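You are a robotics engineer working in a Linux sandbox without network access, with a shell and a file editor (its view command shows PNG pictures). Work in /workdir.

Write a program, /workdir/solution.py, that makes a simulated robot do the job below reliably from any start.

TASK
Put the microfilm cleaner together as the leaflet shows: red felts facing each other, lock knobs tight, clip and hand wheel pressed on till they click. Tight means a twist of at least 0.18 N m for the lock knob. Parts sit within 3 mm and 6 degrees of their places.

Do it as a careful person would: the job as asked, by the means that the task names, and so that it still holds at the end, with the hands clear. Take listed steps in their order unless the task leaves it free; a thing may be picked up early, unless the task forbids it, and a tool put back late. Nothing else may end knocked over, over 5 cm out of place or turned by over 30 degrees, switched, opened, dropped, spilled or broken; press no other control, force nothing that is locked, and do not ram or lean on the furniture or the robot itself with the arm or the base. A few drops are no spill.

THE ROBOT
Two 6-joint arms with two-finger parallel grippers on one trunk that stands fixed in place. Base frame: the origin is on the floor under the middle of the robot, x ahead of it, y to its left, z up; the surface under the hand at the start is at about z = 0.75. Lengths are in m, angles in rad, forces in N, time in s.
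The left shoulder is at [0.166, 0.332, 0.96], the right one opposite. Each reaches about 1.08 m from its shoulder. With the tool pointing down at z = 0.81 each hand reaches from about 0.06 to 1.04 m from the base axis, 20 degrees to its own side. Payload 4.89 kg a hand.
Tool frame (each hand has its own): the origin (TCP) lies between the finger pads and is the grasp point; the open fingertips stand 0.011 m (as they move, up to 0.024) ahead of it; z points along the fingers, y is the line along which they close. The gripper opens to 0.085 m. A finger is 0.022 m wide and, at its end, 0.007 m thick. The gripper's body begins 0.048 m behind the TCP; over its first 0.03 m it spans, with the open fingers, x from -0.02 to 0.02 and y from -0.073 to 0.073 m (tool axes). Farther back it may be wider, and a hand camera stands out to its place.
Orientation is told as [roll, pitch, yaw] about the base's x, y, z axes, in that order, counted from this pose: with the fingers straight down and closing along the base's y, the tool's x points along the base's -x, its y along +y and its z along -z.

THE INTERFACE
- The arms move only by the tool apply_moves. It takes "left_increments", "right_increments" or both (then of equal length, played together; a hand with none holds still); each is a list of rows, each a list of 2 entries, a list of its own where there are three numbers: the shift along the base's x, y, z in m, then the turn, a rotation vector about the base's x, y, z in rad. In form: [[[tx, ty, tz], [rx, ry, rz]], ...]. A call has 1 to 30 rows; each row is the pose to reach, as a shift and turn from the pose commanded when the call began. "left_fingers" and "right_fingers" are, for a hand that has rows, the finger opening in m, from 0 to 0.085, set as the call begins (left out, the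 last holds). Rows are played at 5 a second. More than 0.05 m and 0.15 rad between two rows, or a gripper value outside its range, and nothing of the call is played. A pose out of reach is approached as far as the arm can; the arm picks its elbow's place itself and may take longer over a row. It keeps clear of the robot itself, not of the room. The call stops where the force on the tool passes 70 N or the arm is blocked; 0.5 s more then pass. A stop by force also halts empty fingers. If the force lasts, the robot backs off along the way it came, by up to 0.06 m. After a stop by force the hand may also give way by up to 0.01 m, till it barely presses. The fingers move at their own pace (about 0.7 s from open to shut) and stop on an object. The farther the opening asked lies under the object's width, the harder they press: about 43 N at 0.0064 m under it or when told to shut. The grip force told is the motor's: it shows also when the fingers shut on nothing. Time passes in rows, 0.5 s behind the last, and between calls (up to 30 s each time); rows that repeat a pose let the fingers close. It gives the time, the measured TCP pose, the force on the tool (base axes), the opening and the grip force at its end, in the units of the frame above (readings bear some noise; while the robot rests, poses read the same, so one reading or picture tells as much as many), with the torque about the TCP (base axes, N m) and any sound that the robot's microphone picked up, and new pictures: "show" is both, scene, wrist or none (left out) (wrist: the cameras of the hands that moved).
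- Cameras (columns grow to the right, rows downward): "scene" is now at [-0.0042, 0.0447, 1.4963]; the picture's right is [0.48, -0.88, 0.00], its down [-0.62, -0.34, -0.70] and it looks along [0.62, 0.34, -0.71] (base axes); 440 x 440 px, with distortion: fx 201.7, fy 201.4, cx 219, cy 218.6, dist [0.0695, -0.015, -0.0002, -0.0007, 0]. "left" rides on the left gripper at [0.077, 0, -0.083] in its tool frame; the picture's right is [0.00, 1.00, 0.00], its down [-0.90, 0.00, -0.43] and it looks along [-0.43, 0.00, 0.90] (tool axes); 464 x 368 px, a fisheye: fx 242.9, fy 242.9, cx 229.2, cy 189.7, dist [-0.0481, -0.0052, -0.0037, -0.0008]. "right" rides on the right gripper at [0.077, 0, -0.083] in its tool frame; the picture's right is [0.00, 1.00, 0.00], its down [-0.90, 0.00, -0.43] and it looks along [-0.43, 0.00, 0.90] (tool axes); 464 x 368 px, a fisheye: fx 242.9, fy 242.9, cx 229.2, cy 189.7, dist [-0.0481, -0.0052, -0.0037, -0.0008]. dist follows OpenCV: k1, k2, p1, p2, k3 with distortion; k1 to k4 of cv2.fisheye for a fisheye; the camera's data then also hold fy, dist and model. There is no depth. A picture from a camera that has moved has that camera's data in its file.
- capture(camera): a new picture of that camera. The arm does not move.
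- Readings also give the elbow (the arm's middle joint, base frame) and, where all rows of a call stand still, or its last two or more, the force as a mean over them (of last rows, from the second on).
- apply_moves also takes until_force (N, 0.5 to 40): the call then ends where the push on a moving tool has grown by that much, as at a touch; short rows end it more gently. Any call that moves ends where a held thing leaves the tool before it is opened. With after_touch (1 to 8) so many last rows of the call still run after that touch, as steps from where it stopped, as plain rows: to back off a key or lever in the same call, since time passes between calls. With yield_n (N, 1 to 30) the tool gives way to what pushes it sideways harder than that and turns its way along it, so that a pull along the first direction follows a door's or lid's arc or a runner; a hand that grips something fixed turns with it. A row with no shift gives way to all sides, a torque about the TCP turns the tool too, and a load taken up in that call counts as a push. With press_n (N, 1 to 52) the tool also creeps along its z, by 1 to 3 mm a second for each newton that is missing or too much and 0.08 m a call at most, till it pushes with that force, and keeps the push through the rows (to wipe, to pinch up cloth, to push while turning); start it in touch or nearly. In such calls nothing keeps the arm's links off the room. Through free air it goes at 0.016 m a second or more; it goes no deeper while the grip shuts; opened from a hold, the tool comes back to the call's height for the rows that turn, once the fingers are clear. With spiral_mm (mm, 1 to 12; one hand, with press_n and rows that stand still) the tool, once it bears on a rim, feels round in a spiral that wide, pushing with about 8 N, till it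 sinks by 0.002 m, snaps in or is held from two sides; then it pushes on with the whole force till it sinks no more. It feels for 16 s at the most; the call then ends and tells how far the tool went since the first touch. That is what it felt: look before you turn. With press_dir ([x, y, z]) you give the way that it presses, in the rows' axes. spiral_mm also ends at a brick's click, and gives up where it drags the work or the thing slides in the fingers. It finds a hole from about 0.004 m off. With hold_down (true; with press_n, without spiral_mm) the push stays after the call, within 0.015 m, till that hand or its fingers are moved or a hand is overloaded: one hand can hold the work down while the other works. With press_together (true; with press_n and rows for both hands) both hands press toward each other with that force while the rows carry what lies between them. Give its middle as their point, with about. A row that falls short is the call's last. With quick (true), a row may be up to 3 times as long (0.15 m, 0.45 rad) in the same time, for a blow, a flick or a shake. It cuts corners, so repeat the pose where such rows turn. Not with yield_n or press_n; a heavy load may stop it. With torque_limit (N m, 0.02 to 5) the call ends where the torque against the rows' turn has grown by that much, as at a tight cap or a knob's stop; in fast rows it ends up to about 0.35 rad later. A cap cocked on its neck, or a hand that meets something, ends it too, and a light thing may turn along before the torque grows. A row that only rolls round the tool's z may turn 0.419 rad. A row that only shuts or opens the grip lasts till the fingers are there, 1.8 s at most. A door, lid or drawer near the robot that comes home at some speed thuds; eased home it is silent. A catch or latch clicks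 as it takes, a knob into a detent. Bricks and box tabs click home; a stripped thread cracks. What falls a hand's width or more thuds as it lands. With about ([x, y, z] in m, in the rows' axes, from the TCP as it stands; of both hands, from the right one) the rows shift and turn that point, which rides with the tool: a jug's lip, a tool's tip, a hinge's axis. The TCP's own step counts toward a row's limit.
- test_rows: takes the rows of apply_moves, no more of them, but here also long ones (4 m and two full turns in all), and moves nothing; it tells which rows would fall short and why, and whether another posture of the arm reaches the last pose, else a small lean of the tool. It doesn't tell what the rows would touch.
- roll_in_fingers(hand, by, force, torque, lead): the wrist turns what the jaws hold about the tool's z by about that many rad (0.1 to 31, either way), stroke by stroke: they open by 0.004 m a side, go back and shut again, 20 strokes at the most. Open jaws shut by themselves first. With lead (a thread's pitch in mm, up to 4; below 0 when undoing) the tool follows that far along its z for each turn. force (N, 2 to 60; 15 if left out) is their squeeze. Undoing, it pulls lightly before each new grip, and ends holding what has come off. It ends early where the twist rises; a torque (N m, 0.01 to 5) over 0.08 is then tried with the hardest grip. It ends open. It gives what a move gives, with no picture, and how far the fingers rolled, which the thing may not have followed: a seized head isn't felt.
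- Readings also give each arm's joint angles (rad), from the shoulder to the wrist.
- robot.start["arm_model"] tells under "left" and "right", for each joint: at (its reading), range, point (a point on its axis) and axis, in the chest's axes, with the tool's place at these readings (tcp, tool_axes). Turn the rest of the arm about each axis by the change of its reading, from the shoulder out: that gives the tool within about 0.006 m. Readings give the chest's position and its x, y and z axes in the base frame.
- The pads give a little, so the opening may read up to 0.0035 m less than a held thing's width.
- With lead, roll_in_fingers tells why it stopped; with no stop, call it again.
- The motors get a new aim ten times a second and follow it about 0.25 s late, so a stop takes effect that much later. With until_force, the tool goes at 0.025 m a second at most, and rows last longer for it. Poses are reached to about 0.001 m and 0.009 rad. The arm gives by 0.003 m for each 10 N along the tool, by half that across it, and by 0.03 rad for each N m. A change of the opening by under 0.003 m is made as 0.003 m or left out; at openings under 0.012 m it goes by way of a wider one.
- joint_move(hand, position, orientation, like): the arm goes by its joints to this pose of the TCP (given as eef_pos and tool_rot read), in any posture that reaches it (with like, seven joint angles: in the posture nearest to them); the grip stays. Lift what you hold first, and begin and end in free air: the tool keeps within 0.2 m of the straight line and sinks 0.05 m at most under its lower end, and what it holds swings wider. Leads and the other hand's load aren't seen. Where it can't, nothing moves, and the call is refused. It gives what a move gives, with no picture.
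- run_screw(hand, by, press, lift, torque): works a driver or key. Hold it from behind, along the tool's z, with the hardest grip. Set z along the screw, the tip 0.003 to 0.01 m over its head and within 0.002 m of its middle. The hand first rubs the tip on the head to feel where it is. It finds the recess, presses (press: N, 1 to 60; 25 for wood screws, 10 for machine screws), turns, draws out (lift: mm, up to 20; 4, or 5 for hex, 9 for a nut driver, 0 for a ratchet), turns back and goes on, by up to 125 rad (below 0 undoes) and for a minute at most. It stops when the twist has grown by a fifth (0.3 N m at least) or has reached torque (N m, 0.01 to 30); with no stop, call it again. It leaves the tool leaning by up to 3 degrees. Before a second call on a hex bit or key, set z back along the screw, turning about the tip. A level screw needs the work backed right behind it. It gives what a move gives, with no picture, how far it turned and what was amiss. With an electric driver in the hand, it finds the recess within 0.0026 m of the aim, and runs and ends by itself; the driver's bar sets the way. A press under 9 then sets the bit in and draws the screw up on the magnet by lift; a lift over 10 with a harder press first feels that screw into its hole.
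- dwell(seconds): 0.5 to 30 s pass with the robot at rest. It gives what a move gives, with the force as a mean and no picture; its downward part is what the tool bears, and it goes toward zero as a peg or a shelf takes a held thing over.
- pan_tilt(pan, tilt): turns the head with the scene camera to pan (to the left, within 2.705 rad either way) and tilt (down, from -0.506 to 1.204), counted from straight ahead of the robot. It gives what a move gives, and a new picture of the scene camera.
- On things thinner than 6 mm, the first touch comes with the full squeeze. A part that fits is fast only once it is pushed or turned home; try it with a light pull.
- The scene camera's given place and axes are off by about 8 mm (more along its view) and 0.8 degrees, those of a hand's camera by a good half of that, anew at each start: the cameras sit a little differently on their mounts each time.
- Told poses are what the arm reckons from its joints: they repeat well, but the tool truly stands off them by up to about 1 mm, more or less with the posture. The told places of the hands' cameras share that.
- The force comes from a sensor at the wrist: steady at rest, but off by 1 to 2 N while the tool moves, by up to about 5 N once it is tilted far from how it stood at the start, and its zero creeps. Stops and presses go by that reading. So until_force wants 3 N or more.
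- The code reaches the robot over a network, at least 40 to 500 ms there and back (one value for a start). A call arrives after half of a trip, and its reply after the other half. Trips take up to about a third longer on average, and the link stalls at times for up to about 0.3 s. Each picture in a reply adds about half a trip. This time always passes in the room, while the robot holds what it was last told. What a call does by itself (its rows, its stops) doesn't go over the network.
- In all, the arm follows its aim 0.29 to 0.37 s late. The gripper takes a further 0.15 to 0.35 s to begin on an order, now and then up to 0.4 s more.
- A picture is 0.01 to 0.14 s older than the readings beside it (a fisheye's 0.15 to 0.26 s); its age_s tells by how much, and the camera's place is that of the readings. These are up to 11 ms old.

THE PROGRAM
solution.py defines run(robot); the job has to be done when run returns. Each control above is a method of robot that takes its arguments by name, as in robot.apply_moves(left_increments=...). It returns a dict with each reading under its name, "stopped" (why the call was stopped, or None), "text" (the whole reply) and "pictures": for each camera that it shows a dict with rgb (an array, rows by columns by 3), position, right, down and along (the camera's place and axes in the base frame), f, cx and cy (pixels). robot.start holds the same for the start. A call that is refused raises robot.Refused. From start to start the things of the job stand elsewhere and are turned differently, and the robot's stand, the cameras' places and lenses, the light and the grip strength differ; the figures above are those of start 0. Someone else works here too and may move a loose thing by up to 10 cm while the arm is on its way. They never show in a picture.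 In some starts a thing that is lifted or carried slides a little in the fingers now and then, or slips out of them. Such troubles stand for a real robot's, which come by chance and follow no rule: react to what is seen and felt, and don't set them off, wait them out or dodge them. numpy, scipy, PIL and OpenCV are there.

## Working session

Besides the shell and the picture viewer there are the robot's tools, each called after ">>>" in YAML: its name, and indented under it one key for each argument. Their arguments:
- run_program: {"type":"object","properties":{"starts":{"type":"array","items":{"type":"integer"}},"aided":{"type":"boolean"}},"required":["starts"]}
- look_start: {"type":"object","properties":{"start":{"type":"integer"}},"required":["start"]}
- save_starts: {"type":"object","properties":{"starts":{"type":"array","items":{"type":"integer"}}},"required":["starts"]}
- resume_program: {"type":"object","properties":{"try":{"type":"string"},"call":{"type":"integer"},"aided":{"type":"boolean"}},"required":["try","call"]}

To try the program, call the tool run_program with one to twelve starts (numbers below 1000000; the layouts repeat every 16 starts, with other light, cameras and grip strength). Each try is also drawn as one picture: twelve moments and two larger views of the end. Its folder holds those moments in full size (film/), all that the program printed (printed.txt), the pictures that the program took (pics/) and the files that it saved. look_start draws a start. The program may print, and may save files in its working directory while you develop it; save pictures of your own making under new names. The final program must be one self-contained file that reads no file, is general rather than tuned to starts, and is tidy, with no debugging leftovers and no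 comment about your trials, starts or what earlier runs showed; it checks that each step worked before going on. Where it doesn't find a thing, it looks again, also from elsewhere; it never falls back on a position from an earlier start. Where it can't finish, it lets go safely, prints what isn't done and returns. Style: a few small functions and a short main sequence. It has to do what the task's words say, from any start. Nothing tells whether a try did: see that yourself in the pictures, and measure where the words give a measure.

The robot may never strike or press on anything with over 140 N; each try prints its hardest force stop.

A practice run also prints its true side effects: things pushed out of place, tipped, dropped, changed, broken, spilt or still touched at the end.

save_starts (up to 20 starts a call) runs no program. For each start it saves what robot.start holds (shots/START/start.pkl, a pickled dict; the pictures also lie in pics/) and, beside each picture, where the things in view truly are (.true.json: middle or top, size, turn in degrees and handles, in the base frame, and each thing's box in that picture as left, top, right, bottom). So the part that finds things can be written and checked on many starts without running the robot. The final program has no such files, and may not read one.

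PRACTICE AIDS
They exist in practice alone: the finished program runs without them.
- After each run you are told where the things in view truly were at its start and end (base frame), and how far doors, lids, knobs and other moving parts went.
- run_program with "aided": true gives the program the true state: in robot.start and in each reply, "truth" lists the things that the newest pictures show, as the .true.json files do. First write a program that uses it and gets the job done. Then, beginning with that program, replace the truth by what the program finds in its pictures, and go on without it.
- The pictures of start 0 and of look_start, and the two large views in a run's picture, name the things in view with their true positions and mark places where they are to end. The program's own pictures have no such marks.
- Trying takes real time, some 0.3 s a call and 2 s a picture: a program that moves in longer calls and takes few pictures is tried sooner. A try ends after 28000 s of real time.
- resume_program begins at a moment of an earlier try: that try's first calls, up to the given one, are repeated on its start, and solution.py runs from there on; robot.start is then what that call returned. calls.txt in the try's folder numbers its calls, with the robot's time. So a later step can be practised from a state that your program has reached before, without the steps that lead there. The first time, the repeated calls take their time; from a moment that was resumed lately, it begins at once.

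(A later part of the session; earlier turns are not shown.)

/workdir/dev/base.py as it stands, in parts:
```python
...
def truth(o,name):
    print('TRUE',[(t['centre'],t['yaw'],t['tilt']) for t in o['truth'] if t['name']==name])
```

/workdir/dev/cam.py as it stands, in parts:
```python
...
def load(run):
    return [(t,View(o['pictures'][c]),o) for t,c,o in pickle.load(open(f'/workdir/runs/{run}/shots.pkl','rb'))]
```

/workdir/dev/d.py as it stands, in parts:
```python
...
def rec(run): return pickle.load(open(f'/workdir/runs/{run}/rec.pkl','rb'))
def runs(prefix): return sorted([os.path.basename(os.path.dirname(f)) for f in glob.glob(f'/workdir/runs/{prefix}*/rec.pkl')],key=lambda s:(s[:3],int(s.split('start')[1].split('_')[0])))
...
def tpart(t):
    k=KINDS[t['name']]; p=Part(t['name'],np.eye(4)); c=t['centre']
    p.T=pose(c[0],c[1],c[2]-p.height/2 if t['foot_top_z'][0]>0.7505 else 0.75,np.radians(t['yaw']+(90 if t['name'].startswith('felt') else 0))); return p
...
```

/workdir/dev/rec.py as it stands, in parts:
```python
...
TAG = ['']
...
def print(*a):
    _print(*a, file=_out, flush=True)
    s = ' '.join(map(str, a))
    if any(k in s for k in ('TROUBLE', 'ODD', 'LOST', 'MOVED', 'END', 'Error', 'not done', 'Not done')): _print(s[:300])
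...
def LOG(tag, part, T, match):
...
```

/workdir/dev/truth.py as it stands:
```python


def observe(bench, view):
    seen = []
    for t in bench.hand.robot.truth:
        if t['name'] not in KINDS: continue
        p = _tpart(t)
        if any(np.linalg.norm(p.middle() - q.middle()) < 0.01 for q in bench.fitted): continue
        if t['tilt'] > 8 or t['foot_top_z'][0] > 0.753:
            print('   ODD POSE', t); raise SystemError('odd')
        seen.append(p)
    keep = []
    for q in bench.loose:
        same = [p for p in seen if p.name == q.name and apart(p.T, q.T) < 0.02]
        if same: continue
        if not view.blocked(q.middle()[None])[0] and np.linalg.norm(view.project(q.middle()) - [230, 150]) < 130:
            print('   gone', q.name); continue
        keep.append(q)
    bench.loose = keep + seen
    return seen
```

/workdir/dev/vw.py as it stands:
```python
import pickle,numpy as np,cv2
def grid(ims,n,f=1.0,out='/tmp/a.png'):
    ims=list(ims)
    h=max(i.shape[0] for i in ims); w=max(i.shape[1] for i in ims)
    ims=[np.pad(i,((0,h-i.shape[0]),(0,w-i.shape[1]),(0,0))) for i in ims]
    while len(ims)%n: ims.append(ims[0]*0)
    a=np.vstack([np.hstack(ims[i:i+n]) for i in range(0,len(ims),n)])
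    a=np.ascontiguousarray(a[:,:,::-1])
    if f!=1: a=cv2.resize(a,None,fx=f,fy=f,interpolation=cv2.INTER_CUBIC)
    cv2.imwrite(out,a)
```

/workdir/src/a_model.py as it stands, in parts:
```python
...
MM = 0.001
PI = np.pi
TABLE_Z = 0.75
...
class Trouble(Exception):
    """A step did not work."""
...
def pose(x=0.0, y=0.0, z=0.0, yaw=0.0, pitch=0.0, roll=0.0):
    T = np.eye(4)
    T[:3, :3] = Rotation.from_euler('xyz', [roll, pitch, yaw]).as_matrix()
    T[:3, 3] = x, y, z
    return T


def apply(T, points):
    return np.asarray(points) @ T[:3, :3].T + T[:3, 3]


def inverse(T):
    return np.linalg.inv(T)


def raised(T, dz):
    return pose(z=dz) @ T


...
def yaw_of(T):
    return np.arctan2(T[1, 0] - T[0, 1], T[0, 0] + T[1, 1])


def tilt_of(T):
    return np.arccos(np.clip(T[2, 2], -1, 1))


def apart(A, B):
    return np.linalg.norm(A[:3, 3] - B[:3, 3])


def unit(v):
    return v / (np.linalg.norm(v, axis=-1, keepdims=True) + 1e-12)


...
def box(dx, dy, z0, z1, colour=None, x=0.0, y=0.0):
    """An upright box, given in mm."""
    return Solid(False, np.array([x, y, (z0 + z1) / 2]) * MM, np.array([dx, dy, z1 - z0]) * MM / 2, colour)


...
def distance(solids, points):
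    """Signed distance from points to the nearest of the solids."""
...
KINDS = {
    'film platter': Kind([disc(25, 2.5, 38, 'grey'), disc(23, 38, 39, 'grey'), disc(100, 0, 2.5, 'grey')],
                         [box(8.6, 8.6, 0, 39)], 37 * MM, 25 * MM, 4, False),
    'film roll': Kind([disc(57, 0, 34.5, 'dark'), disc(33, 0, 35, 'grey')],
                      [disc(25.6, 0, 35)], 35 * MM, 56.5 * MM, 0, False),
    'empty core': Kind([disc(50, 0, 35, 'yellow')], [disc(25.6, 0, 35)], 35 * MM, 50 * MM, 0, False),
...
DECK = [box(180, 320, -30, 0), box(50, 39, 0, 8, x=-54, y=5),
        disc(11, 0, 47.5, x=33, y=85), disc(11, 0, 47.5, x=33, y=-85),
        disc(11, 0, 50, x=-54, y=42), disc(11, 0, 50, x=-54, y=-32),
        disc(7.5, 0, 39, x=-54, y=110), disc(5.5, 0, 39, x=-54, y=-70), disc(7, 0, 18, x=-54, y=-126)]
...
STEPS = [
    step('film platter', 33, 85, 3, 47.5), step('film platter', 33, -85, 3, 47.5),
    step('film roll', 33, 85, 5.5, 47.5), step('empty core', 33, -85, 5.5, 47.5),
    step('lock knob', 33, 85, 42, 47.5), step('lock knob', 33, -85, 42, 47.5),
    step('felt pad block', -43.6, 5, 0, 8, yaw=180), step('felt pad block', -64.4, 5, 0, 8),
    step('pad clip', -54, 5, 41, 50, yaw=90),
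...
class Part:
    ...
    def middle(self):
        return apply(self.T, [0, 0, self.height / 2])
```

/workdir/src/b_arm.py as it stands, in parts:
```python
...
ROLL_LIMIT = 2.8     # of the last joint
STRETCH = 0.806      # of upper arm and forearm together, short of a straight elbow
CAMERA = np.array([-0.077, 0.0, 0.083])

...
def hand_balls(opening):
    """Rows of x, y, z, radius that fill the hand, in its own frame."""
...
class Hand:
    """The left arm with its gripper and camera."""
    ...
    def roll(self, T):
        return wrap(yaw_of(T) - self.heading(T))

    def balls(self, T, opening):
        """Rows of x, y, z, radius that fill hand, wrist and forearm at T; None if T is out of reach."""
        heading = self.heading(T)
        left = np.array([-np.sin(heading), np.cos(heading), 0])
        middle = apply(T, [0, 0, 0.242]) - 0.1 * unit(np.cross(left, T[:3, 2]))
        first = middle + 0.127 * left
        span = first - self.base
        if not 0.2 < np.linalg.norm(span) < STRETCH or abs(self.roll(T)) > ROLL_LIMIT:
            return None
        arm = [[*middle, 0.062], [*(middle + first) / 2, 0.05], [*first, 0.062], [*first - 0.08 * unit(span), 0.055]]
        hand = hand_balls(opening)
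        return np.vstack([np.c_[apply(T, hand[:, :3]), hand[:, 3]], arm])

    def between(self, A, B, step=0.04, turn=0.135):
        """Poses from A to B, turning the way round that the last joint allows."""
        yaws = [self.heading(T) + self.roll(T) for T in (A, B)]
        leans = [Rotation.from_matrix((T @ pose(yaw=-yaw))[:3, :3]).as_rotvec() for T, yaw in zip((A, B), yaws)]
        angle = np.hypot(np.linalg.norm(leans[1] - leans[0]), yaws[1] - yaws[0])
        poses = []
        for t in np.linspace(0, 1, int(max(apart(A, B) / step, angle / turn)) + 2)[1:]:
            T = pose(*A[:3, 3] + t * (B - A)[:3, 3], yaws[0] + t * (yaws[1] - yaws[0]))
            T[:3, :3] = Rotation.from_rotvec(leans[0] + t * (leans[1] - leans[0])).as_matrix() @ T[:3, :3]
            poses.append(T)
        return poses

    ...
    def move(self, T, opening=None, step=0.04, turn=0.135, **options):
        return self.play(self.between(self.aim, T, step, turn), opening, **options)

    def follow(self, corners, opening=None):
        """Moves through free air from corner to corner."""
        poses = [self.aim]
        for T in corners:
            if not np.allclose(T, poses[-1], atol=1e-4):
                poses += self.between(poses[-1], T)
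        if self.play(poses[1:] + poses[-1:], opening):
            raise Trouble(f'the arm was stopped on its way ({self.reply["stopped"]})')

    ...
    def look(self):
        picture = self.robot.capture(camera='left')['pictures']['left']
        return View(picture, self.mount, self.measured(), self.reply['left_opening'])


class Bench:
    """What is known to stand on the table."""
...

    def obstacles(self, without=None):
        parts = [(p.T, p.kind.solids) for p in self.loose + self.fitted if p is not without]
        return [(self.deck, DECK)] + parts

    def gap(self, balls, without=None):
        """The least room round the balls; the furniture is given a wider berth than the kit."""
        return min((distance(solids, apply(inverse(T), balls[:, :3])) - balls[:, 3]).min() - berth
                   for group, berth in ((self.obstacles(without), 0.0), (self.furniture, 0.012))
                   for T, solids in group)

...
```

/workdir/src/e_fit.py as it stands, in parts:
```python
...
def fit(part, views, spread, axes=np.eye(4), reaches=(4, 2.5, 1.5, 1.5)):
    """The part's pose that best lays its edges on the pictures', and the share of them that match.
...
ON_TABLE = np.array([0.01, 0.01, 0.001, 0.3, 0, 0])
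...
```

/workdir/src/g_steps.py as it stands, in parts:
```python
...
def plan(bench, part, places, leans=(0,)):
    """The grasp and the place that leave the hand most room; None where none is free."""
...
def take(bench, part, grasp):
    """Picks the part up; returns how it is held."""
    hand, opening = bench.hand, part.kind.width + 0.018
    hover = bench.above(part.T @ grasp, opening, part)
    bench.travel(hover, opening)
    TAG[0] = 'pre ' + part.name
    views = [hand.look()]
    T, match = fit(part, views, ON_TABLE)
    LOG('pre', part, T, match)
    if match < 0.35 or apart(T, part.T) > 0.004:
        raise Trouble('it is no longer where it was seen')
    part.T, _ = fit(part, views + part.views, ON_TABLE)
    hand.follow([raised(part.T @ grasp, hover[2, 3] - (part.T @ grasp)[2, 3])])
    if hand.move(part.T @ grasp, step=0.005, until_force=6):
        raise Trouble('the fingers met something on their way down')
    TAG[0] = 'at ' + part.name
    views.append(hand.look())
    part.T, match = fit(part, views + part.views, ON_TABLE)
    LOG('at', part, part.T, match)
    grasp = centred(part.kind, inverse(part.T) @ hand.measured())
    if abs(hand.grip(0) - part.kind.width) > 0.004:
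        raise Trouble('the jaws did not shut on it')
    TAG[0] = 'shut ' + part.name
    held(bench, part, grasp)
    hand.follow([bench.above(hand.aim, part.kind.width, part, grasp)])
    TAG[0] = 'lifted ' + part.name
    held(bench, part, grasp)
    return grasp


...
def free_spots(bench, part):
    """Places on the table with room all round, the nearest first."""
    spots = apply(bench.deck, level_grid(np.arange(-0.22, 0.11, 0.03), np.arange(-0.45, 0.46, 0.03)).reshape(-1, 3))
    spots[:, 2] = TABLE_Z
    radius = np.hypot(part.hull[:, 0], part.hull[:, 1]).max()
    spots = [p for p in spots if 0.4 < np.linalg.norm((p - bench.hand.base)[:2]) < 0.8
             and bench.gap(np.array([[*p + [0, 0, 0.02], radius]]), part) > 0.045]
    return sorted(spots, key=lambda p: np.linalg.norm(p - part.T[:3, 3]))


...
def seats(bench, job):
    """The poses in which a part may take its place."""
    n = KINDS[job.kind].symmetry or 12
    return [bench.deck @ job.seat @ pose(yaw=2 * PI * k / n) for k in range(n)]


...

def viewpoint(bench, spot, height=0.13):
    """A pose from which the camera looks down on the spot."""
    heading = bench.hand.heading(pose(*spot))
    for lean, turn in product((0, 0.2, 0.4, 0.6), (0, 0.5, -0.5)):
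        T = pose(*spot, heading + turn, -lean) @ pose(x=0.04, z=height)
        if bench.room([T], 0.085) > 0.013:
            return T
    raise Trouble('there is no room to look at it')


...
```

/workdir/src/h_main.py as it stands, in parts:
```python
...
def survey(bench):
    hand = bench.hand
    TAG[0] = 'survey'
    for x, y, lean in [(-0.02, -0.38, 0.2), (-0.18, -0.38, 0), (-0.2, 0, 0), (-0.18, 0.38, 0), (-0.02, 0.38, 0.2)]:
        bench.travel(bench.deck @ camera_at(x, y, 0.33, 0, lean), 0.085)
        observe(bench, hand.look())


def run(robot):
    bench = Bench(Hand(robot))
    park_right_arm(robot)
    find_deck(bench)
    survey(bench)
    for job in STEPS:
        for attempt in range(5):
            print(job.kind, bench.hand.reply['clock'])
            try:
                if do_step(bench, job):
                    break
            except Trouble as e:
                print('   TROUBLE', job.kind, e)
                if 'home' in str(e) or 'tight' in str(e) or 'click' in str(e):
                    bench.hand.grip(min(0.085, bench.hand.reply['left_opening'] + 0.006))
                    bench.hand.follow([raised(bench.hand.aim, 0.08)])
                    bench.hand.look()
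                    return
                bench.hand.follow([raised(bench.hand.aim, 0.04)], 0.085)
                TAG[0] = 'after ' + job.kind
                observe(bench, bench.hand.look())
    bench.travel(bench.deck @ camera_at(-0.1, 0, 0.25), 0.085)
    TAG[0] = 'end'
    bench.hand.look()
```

View /tmp/a.png

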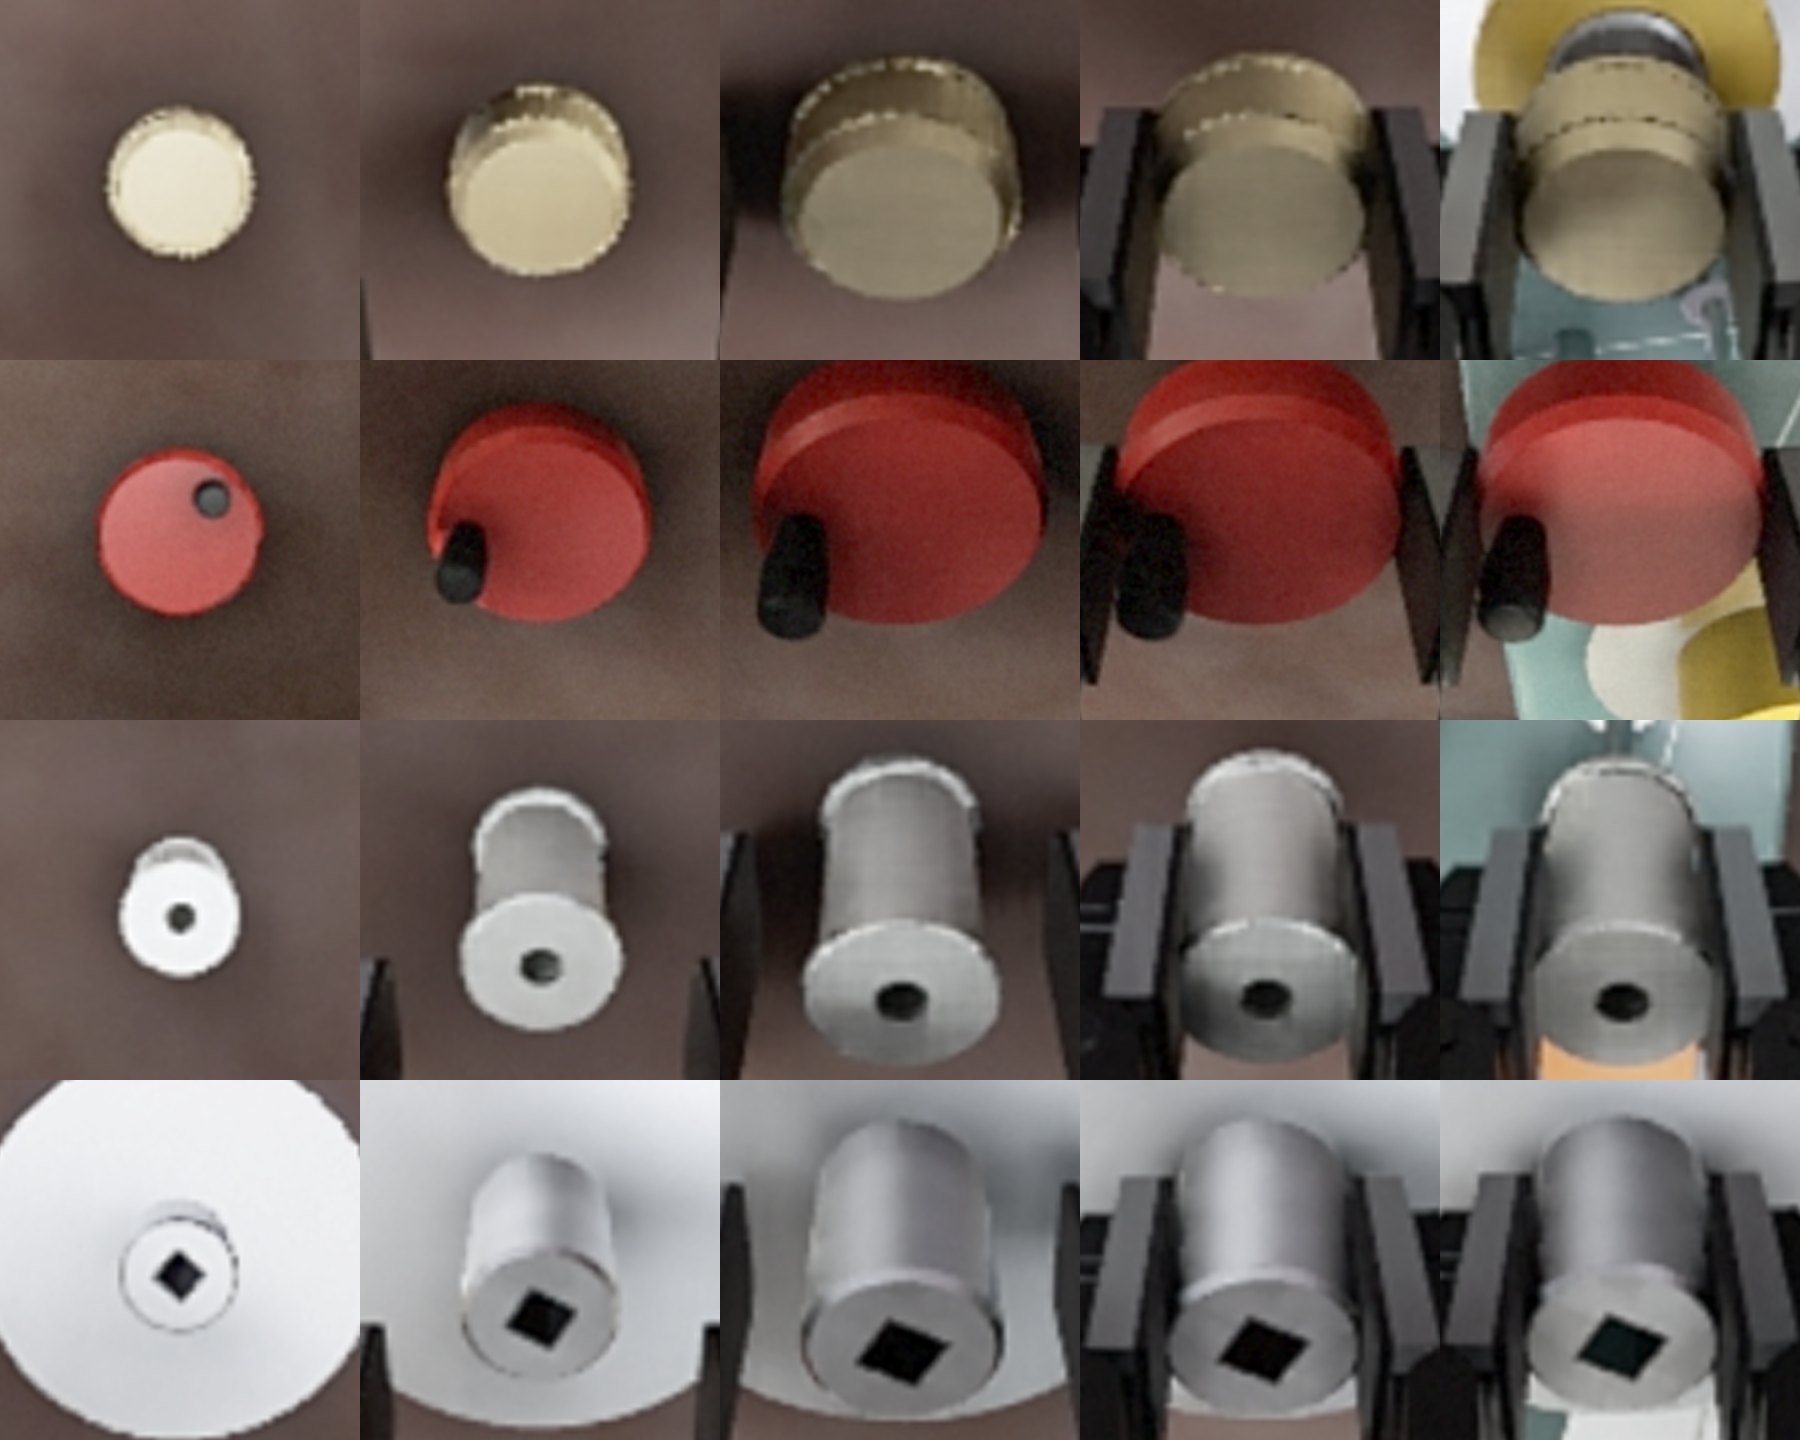

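```bash
cd /workdir; python3 - <<'E'
s=open('src/b_arm.py').read()
a=s.index("    def balls(self, T, opening):"); b=s.index("    def between(")
s=s[:a]+'''    def wrist(self, T):
        """The middles of the wrist's first two joints when the hand is at T."""
        heading = self.heading(T)
        left = np.array([-np.sin(heading), np.cos(heading), 0])
        second = apply(T, [0, 0, 0.242]) - 0.1 * unit(np.cross(left, T[:3, 2]))
        return second + 0.127 * left, second

    def slack(self, T):
        """By how much T lies within the arm's reach."""
        span = np.linalg.norm(self.wrist(T)[0] - self.base)
        return min(STRETCH - span, span - 0.2, ROLL_LIMIT - abs(self.roll(T)))

    def balls(self, T, opening):
        """Rows of x, y, z, radius that fill hand, wrist and forearm at T."""
        (first, second), hand = self.wrist(T), hand_balls(opening)
        forearm = first - 0.08 * unit(first - self.base)
        arm = [[*second, 0.062], [*(first + second) / 2, 0.05], [*first, 0.062], [*forearm, 0.055]]
        return np.vstack([np.c_[apply(T, hand[:, :3]), hand[:, 3]], arm])

'''+s[b:]
s=s.replace("STRETCH = 0.806","STRETCH = 0.803")
s=s.replace('''    def follow(self, corners, opening=None):''','''    def follow(self, corners, opening=None, step=0.045):''').replace("poses += self.between(poses[-1], T)","poses += self.between(poses[-1], T, step, 0.14)")
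a=s.index("    def obstacles(");
s=s[:a]+'''    def gaps(self, balls, without=None):
        """The room round each ball; the furniture is given a wider berth than the kit."""
        kit = [(self.deck, DECK)] + [(p.T, p.kind.solids) for p in self.loose + self.fitted if p is not without]
        return np.min([distance(solids, apply(inverse(T), balls[..., :3])) - balls[..., 3] - berth
                       for group, berth in ((kit, 0.0), (self.furniture, 0.01)) for T, solids in group], 0)

    def swept(self, poses, opening, part, held):
        """For each pose, the balls that fill the arm, and the part if it is held so."""
        hull = [] if held is None else apply(inverse(held), part.hull)
        return np.array([[*self.hand.balls(T, opening), *([*apply(T, p), 0] for p in hull)] for T in poses])

    def room(self, poses, opening, part=None, held=None):
        """The least room that the arm has at these poses; the part is no obstacle."""
        slack = min(self.hand.slack(T) for T in poses)
        return slack if slack < 0 else min(slack, self.gaps(self.swept(poses, opening, part, held), part).min())

    def above(self, T, opening, part, held=None):
        """The lowest pose straight over T from which the hand can move off sideways."""
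        poses = [raised(T, dz) for dz in np.arange(0.01, 0.12, 0.005)]
        balls = self.swept(poses, opening, part, held)
        room = self.gaps(balls, None if held is None else part).min(1).clip(max=BERTH)
        room[(balls[..., 2] - balls[..., 3]).min(1) < TABLE_Z + 0.05] = -1
        return poses[np.argmax(room > room.max() - MM)]

    def route(self, goal, back, opening, part, held):
        """A way to the goal, drawn back towards the robot so far, that rises only where it must."""
        start, hand = self.hand.aim, self.hand
        corners = [start] + [pose(*-back * self.deck[:3, 0]) @ T for T in (start, goal)] * (back > 0) + [goal]
        poses = [start] + [T for A, B in zip(corners, corners[1:]) for T in hand.between(A, B, 0.022)]
        places = np.array(poses)[:, :3, 3]
        if held is not None:
            poses = [raised(T, places[:, 2].min() - T[2, 3]) for T in poses]
        rises = np.arange(0, 0.16, 0.008)
        room = self.gaps(self.swept(poses, opening, part, held) + rises[:, None, None, None] * [0, 0, 1, 0], part)
        room = room.min(2).clip(max=BERTH)
        need = rises[np.argmax(room > room.max(0) - MM, 0)] + np.array(poses)[:, 2, 3]
        need[[0, -1]] = places[[0, -1], 2]
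        way = np.cumsum(np.r_[0, np.linalg.norm(np.diff(places, axis=0), axis=1).clip(0.01)])
        heights = (need - np.abs(way[:, None] - way)).max(1)
        poses = [raised(T, z - T[2, 3]) for T, z in zip(poses, heights)]
        room = min(BERTH, self.room(poses[1:], opening, part, held))
        return poses + [goal], room, heights.max() + back / 2 - 30 * room

    def travel(self, goal, opening=None, part=None, held=None):
        """Takes the hand to the goal by a clear way."""
        width = max(self.hand.reply['left_opening'], opening or 0)
        routes = []
        for back in (0, 0.08, 0.16, 0.26):
            routes.append(self.route(goal, back, width, part, held))
            poses, room, _ = min(routes, key=lambda r: r[2])
            if room > BERTH - MM and max(T[2, 3] for T in poses) < max(goal[2, 3], self.hand.aim[2, 3]) + 0.03:
                break
        if room < min(0, self.room([self.hand.aim], width, part, held)):
            raise Trouble('there is no clear way for the hand')
        self.hand.follow(poses if held is not None else poses[::2] + [goal], opening)
'''
s=s.replace("CAMERA = np.array(","BERTH = 0.013        # kept round hand and load in free air\nCAMERA = np.array(")
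open('src/b_arm.py','w').write(s)

s=open('src/g_steps.py').read()
s=s.replace("bench.gap(np.array([[*p + [0, 0, 0.02], radius]]), part) > 0.045","bench.gaps(np.r_[p + [0, 0, 0.02], radius], part) > 0.045")
a=s.index("    hover = bench.above(part.T @ grasp, opening, part)"); b=s.index("    if hand.move(part.T @ grasp, step=0.005")
s=s[:a]+'''    views = []
    for lift in (0.05, 0):
        hover = bench.above(part.T @ grasp, opening, part)
        higher = raised(hover, lift) @ pose(x=0.7 * lift)
        bench.travel(higher if bench.room([higher], opening) > BERTH else hover, opening)
        TAG[0] = ('high ' if lift else 'pre ') + part.name
        views.append(hand.look())
        T, match = fit(part, views[-1:], ON_TABLE)
        LOG(TAG[0].split()[0], part, T, match)
        if match < 0.35 or apart(T, part.T) > (0.006 if lift else 0.003) or MOVED(bench, part):
            raise Trouble('it is no longer where it was seen')
        part.T, _ = fit(part, views, ON_TABLE)
    hand.follow([raised(part.T @ grasp, hover[2, 3] - (part.T @ grasp)[2, 3])])
'''+s[b:]
s=s.replace("views + part.views","views")
s=s.replace("    hand.follow([bench.above(hand.aim, part.kind.width, part, grasp)])\n","    print('   lift at', hand.reply['clock'], hand.reply['left_eef_pos'])\n    hand.follow([bench.above(hand.aim, part.kind.width, part, grasp)], step=0.025)\n")
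a=s.index("def viewpoint(")
s=s[:a]+'''def look_at(bench, spot):
    """Looks down on the spot from a little way off."""
    heading = bench.hand.heading(pose(*spot))
    for lean, turn, height in product((0, 0.2, 0.4, 0.6), (0, 0.6, -0.6), (0.17, 0.25)):
        T = pose(*spot[:2], TABLE_Z, heading + turn, -lean) @ pose(x=0.02, z=height)
        if bench.room([T], 0.085) > BERTH:
            bench.travel(T, 0.085)
            return observe(bench, bench.hand.look())


def locate(bench, name, seat):
    for _ in range(2):
        known = [p for p in bench.loose if p.name == name]
        if known:
            return min(known, key=lambda p: apart(p.T, bench.deck @ seat))
        survey(bench)
    raise Trouble('it was not found')
'''
open('src/g_steps.py','w').write(s)
s=open('src/h_main.py').read()
s=s.replace("""                print('   TROUBLE', job.kind, e)
""","""                print('   TROUBLE', job.kind, str(e)[:90], bench.hand.reply['clock'], bench.hand.reply['left_eef_pos'])
""")
s=s.replace("""                bench.hand.follow([raised(bench.hand.aim, 0.04)], 0.085)
                TAG[0] = 'after ' + job.kind
                observe(bench, bench.hand.look())
""","""                TAG[0] = 'after ' + job.kind
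                bench.hand.look()
                spot = bench.hand.aim[:3, 3]
                bench.hand.follow([raised(bench.hand.aim, 0.03)])
                look_at(bench, spot)
                if ODD:
                    c = ODD[0]
                    for d in ((0.04, 0.06), (-0.06, -0.04), (0, 0)):
                        look_at(bench, np.add(c[:2], d))
                    ODD.clear()
                    break
""")
open('src/h_main.py','w').write(s)
s=open('dev/truth.py').read()
s=s.replace("print('   ODD POSE', t); raise SystemError('odd')","""if tuple(t['centre']) not in ODDS: print('   ODD POSE', t['name'], t['centre'], t['tilt'], t['foot_top_z']); ODD.append(t['centre'])
            ODDS.add(tuple(t['centre'])); continue""")
s=s.replace("print('   gone', q.name); continue","print('   gone', q.name, np.round(q.middle(), 3), '->', [np.round(p.middle(), 3) for p in seen if p.name == q.name]); continue")
s+='''ODD = []; ODDS = set()
def MOVED(bench, part):
    for t in bench.hand.robot.truth:
        if t['name'] in KINDS and t['name'] != part.name and not any(np.linalg.norm(q.middle() - t['centre']) < 0.01 for q in bench.loose + bench.fitted) and tuple(t['centre']) not in ODDS:
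            print('   OTHER MOVED', t['name'], t['centre'])
    return not any(t['name'] == part.name and np.linalg.norm(part.middle() - t['centre']) < 0.007 for t in bench.hand.robot.truth)
'''
open('dev/truth.py','w').write(s)
E
cat > dev/fake.py <<'E'
"""kinematic dry run of the planner on all 16 layouts"""
from d import *
import json
def layout(s):
    T={}
    for run in runs('010')+runs('011'):
        if int(run.split('start')[1])%16==s:
            for r in rec(run)['rec'][:14]:
                for t in r['truth']: T[(t['name'],tuple(t['centre']))]=t
            break
    else:
        for c in ('scene','left','right'):
            for t in json.load(open(f'shots/{s}/pics/000_{c}.true.json'))['things']: T[(t['name'],tuple(t['centre']))]=t
    return list(T.values())
class R: pass
for s in (map(int,sys.argv[1:]) if sys.argv[1:] else range(16)):
    st=pickle.load(open(f'shots/{s}/start.pkl','rb')); r=R(); r.start=st
    hand=Hand(r); b=Bench(hand); L=layout(s)
    c=([t['centre'] for t in L if t['name']=='cleaner deck']+[[0.61,0.4]])[0]
    b.deck=pose(c[0],c[1],0.78)
    b.furniture=[(b.deck,[box(1000,3000,-30,1000,x=835)]),(b.deck@pose(0.105,0,-0.03,pitch=PI/6),[box(300,465,0,310,x=150)])]
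    b.loose=[tpart(t) for t in L if t['name'] in KINDS]
    log=[]
    def follow(c,opening=None,step=0):
        log.append((len(c),max(T[2,3] for T in c))); hand.aim=c[-1]
        if opening is not None: hand.reply['left_opening']=opening
    hand.follow=follow; hand.reply=dict(st); out=[]; t0=time.time()
    for job in STEPS:
        p=min([p for p in b.loose if p.name==job.kind],key=lambda p:apart(p.T,b.deck@job.seat)); w=p.kind.width
        try:
            ch=plan(b,p,seats(b,job)); f=''
            if ch is None:
                places=[pose(*q,yaw_of(p.T)+turn) for q in free_spots(b,p)[:2] for turn in (0,-1,1)]
                ch=plan(b,p,places,(0.15,-0.15,0.3,-0.3,0.45,-0.45)); f='F%.2f'%tilt_of(ch[0])
                b.travel(b.above(p.T@ch[0],w+.018,p),w+.018); hand.reply['left_opening']=w; hand.aim=b.above(p.T@ch[0],w,p,ch[0])
                b.travel(b.above(ch[1]@ch[0],w,p,ch[0]),None,p,ch[0]); p.T=ch[1]; hand.aim=b.above(hand.aim,w,p)
                ch=plan(b,p,seats(b,job))
            g,seat=ch
            b.travel(b.above(p.T@g,w+.018,p),w+.018); hand.reply['left_opening']=w; hand.aim=b.above(p.T@g,w,p,g)
            b.travel(b.above(raised(seat@g,job.entry-job.seat[2,3]),w,p,g),None,p,g)
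            out.append(f"{job.kind.split()[-1][:4]}{f}:{log[-1][0]}/{(log[-1][1]-p.kind.grip_z-0.75)*1e3:.0f}")
            p.T=seat; hand.aim=b.above(seat@g,w,p)
        except Exception as e: out.append(job.kind+' FAIL '+str(e)); p.T=b.deck@job.seat
        b.loose.remove(p); b.fitted.append(p)
    print(s,' '.join(out),round(time.time()-t0,1))
E
python3 dev/fake.py
```

```text
0 platF0.30:21/90 plat:13/90 roll:27/98 core:22/90 lock knob FAIL there is no clear way for the hand knob:17/90 bloc:13/98 bloc:22/98 clip:17/106 roll:11/82 roll:24/98 wheeF0.30:16/66 5.1
1 plat:17/90 plat:16/90 roll:24/130 core:19/90 knob:17/90 knob:21/90 bloc:17/98 bloc:18/98 clip:19/106 roll:21/82 roll:34/98 whee:12/66 5.1
2 plat:12/90 plat:19/130 roll:25/90 core:27/90 knob:12/90 knob:9/90 bloc:14/98 bloc:21/98 clip:17/98 rollF0.30:16/82 roll:26/98 whee:13/66 5.3
3 plat:14/90 plat:13/90 roll:15/98 core:17/98 lock knob FAIL 'NoneType' object is not subscriptable knob:20/106 felt pad block FAIL 'NoneType' object is not subscriptable bloc:24/98 clip:27/98 roll:19/82 roll:24/98 whee:14/66 3.4
4 plat:13/90 plat:16/90 roll:17/90 core:26/90 knob:16/114 knobF0.30:14/90 bloc:20/98 bloc:23/98 clip:21/98 roll:12/82 rollF0.45:21/106 whee:18/66 6.0
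5 plat:13/152 plat:10/90 roll:25/90 coreF0.30:22/90 knob:19/98 knob:28/106 bloc:21/98 felt pad block FAIL cannot unpack non-iterable NoneType object clip:20/98 roll:9/82 roll:43/82 whee:23/66 6.9
6 plat:20/90 plat:13/90 roll:19/98 coreF0.45:24/90 knob:10/90 knobF0.15:15/90 blocF0.15:22/106 bloc:22/98 clip:19/98 roll:21/82 roll:18/106 whee:23/66 5.2
7 plat:20/90 plat:34/122 roll:26/98 empty core FAIL 'NoneType' object is not subscriptable knob:14/90 knobF0.30:13/90 bloc:22/98 bloc:26/98 clip:15/98 roll:14/82 roll:26/106 whee:16/66 6.0
8 plat:9/90 plat:13/90 roll:23/98 coreF0.15:22/90 knob:19/90 knobF0.45:13/90 felt pad block FAIL cannot unpack non-iterable NoneType object bloc:21/98 clip:21/98 roll:16/82 guide roller FAIL 'NoneType' object is not subscriptable wheeF0.30:21/66 4.9
9 plat:13/90 plat:21/114 roll:19/98 core:28/90 knob:17/90 knob:9/90 bloc:18/98 felt pad block FAIL cannot unpack non-iterable NoneType object clip:25/106 roll:16/82 roll:18/106 whee:12/66 4.0
10 plat:12/91 plat:14/90 roll:28/90 core:25/90 knob:16/114 knob:25/90 bloc:19/111 bloc:24/98 clip:26/98 roll:11/82 roll:24/98 whee:20/66 3.8
11 plat:11/91 plat:13/90 roll:24/90 core:21/98 knob:25/202 knob:18/90 bloc:21/98 bloc:23/106 clip:23/98 roll:19/82 roll:16/98 whee:23/74 5.0
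12 plat:12/90 plat:13/90 roll:25/106 core:23/90 knob:20/90 knob:21/90 bloc:17/98 bloc:22/98 clip:26/106 roll:8/82 rollF0.45:22/106 wheeF0.15:19/66 5.1
13 plat:11/90 plat:11/90 roll:23/98 coreF0.30:19/90 knob:20/90 knob:17/90 bloc:16/98 blocF0.45:19/98 clip:17/98 roll:16/82 roll:23/98 wheeF0.15:23/66 5.5
14 plat:27/98 plat:13/128 rollF0.15:22/90 core:26/90 knob:11/90 knob:13/90 felt pad block FAIL cannot unpack non-iterable NoneType object bloc:23/98 clip:25/98 roll:13/82 roll:22/98 whee:18/66 3.9
15 plat:13/108 plat:26/98 roll:29/90 core:23/90 knob:12/90 knob:13/90 bloc:18/98 bloc:21/98 clip:28/98 roll:12/82 roll:25/98 whee:17/66 4.4
```

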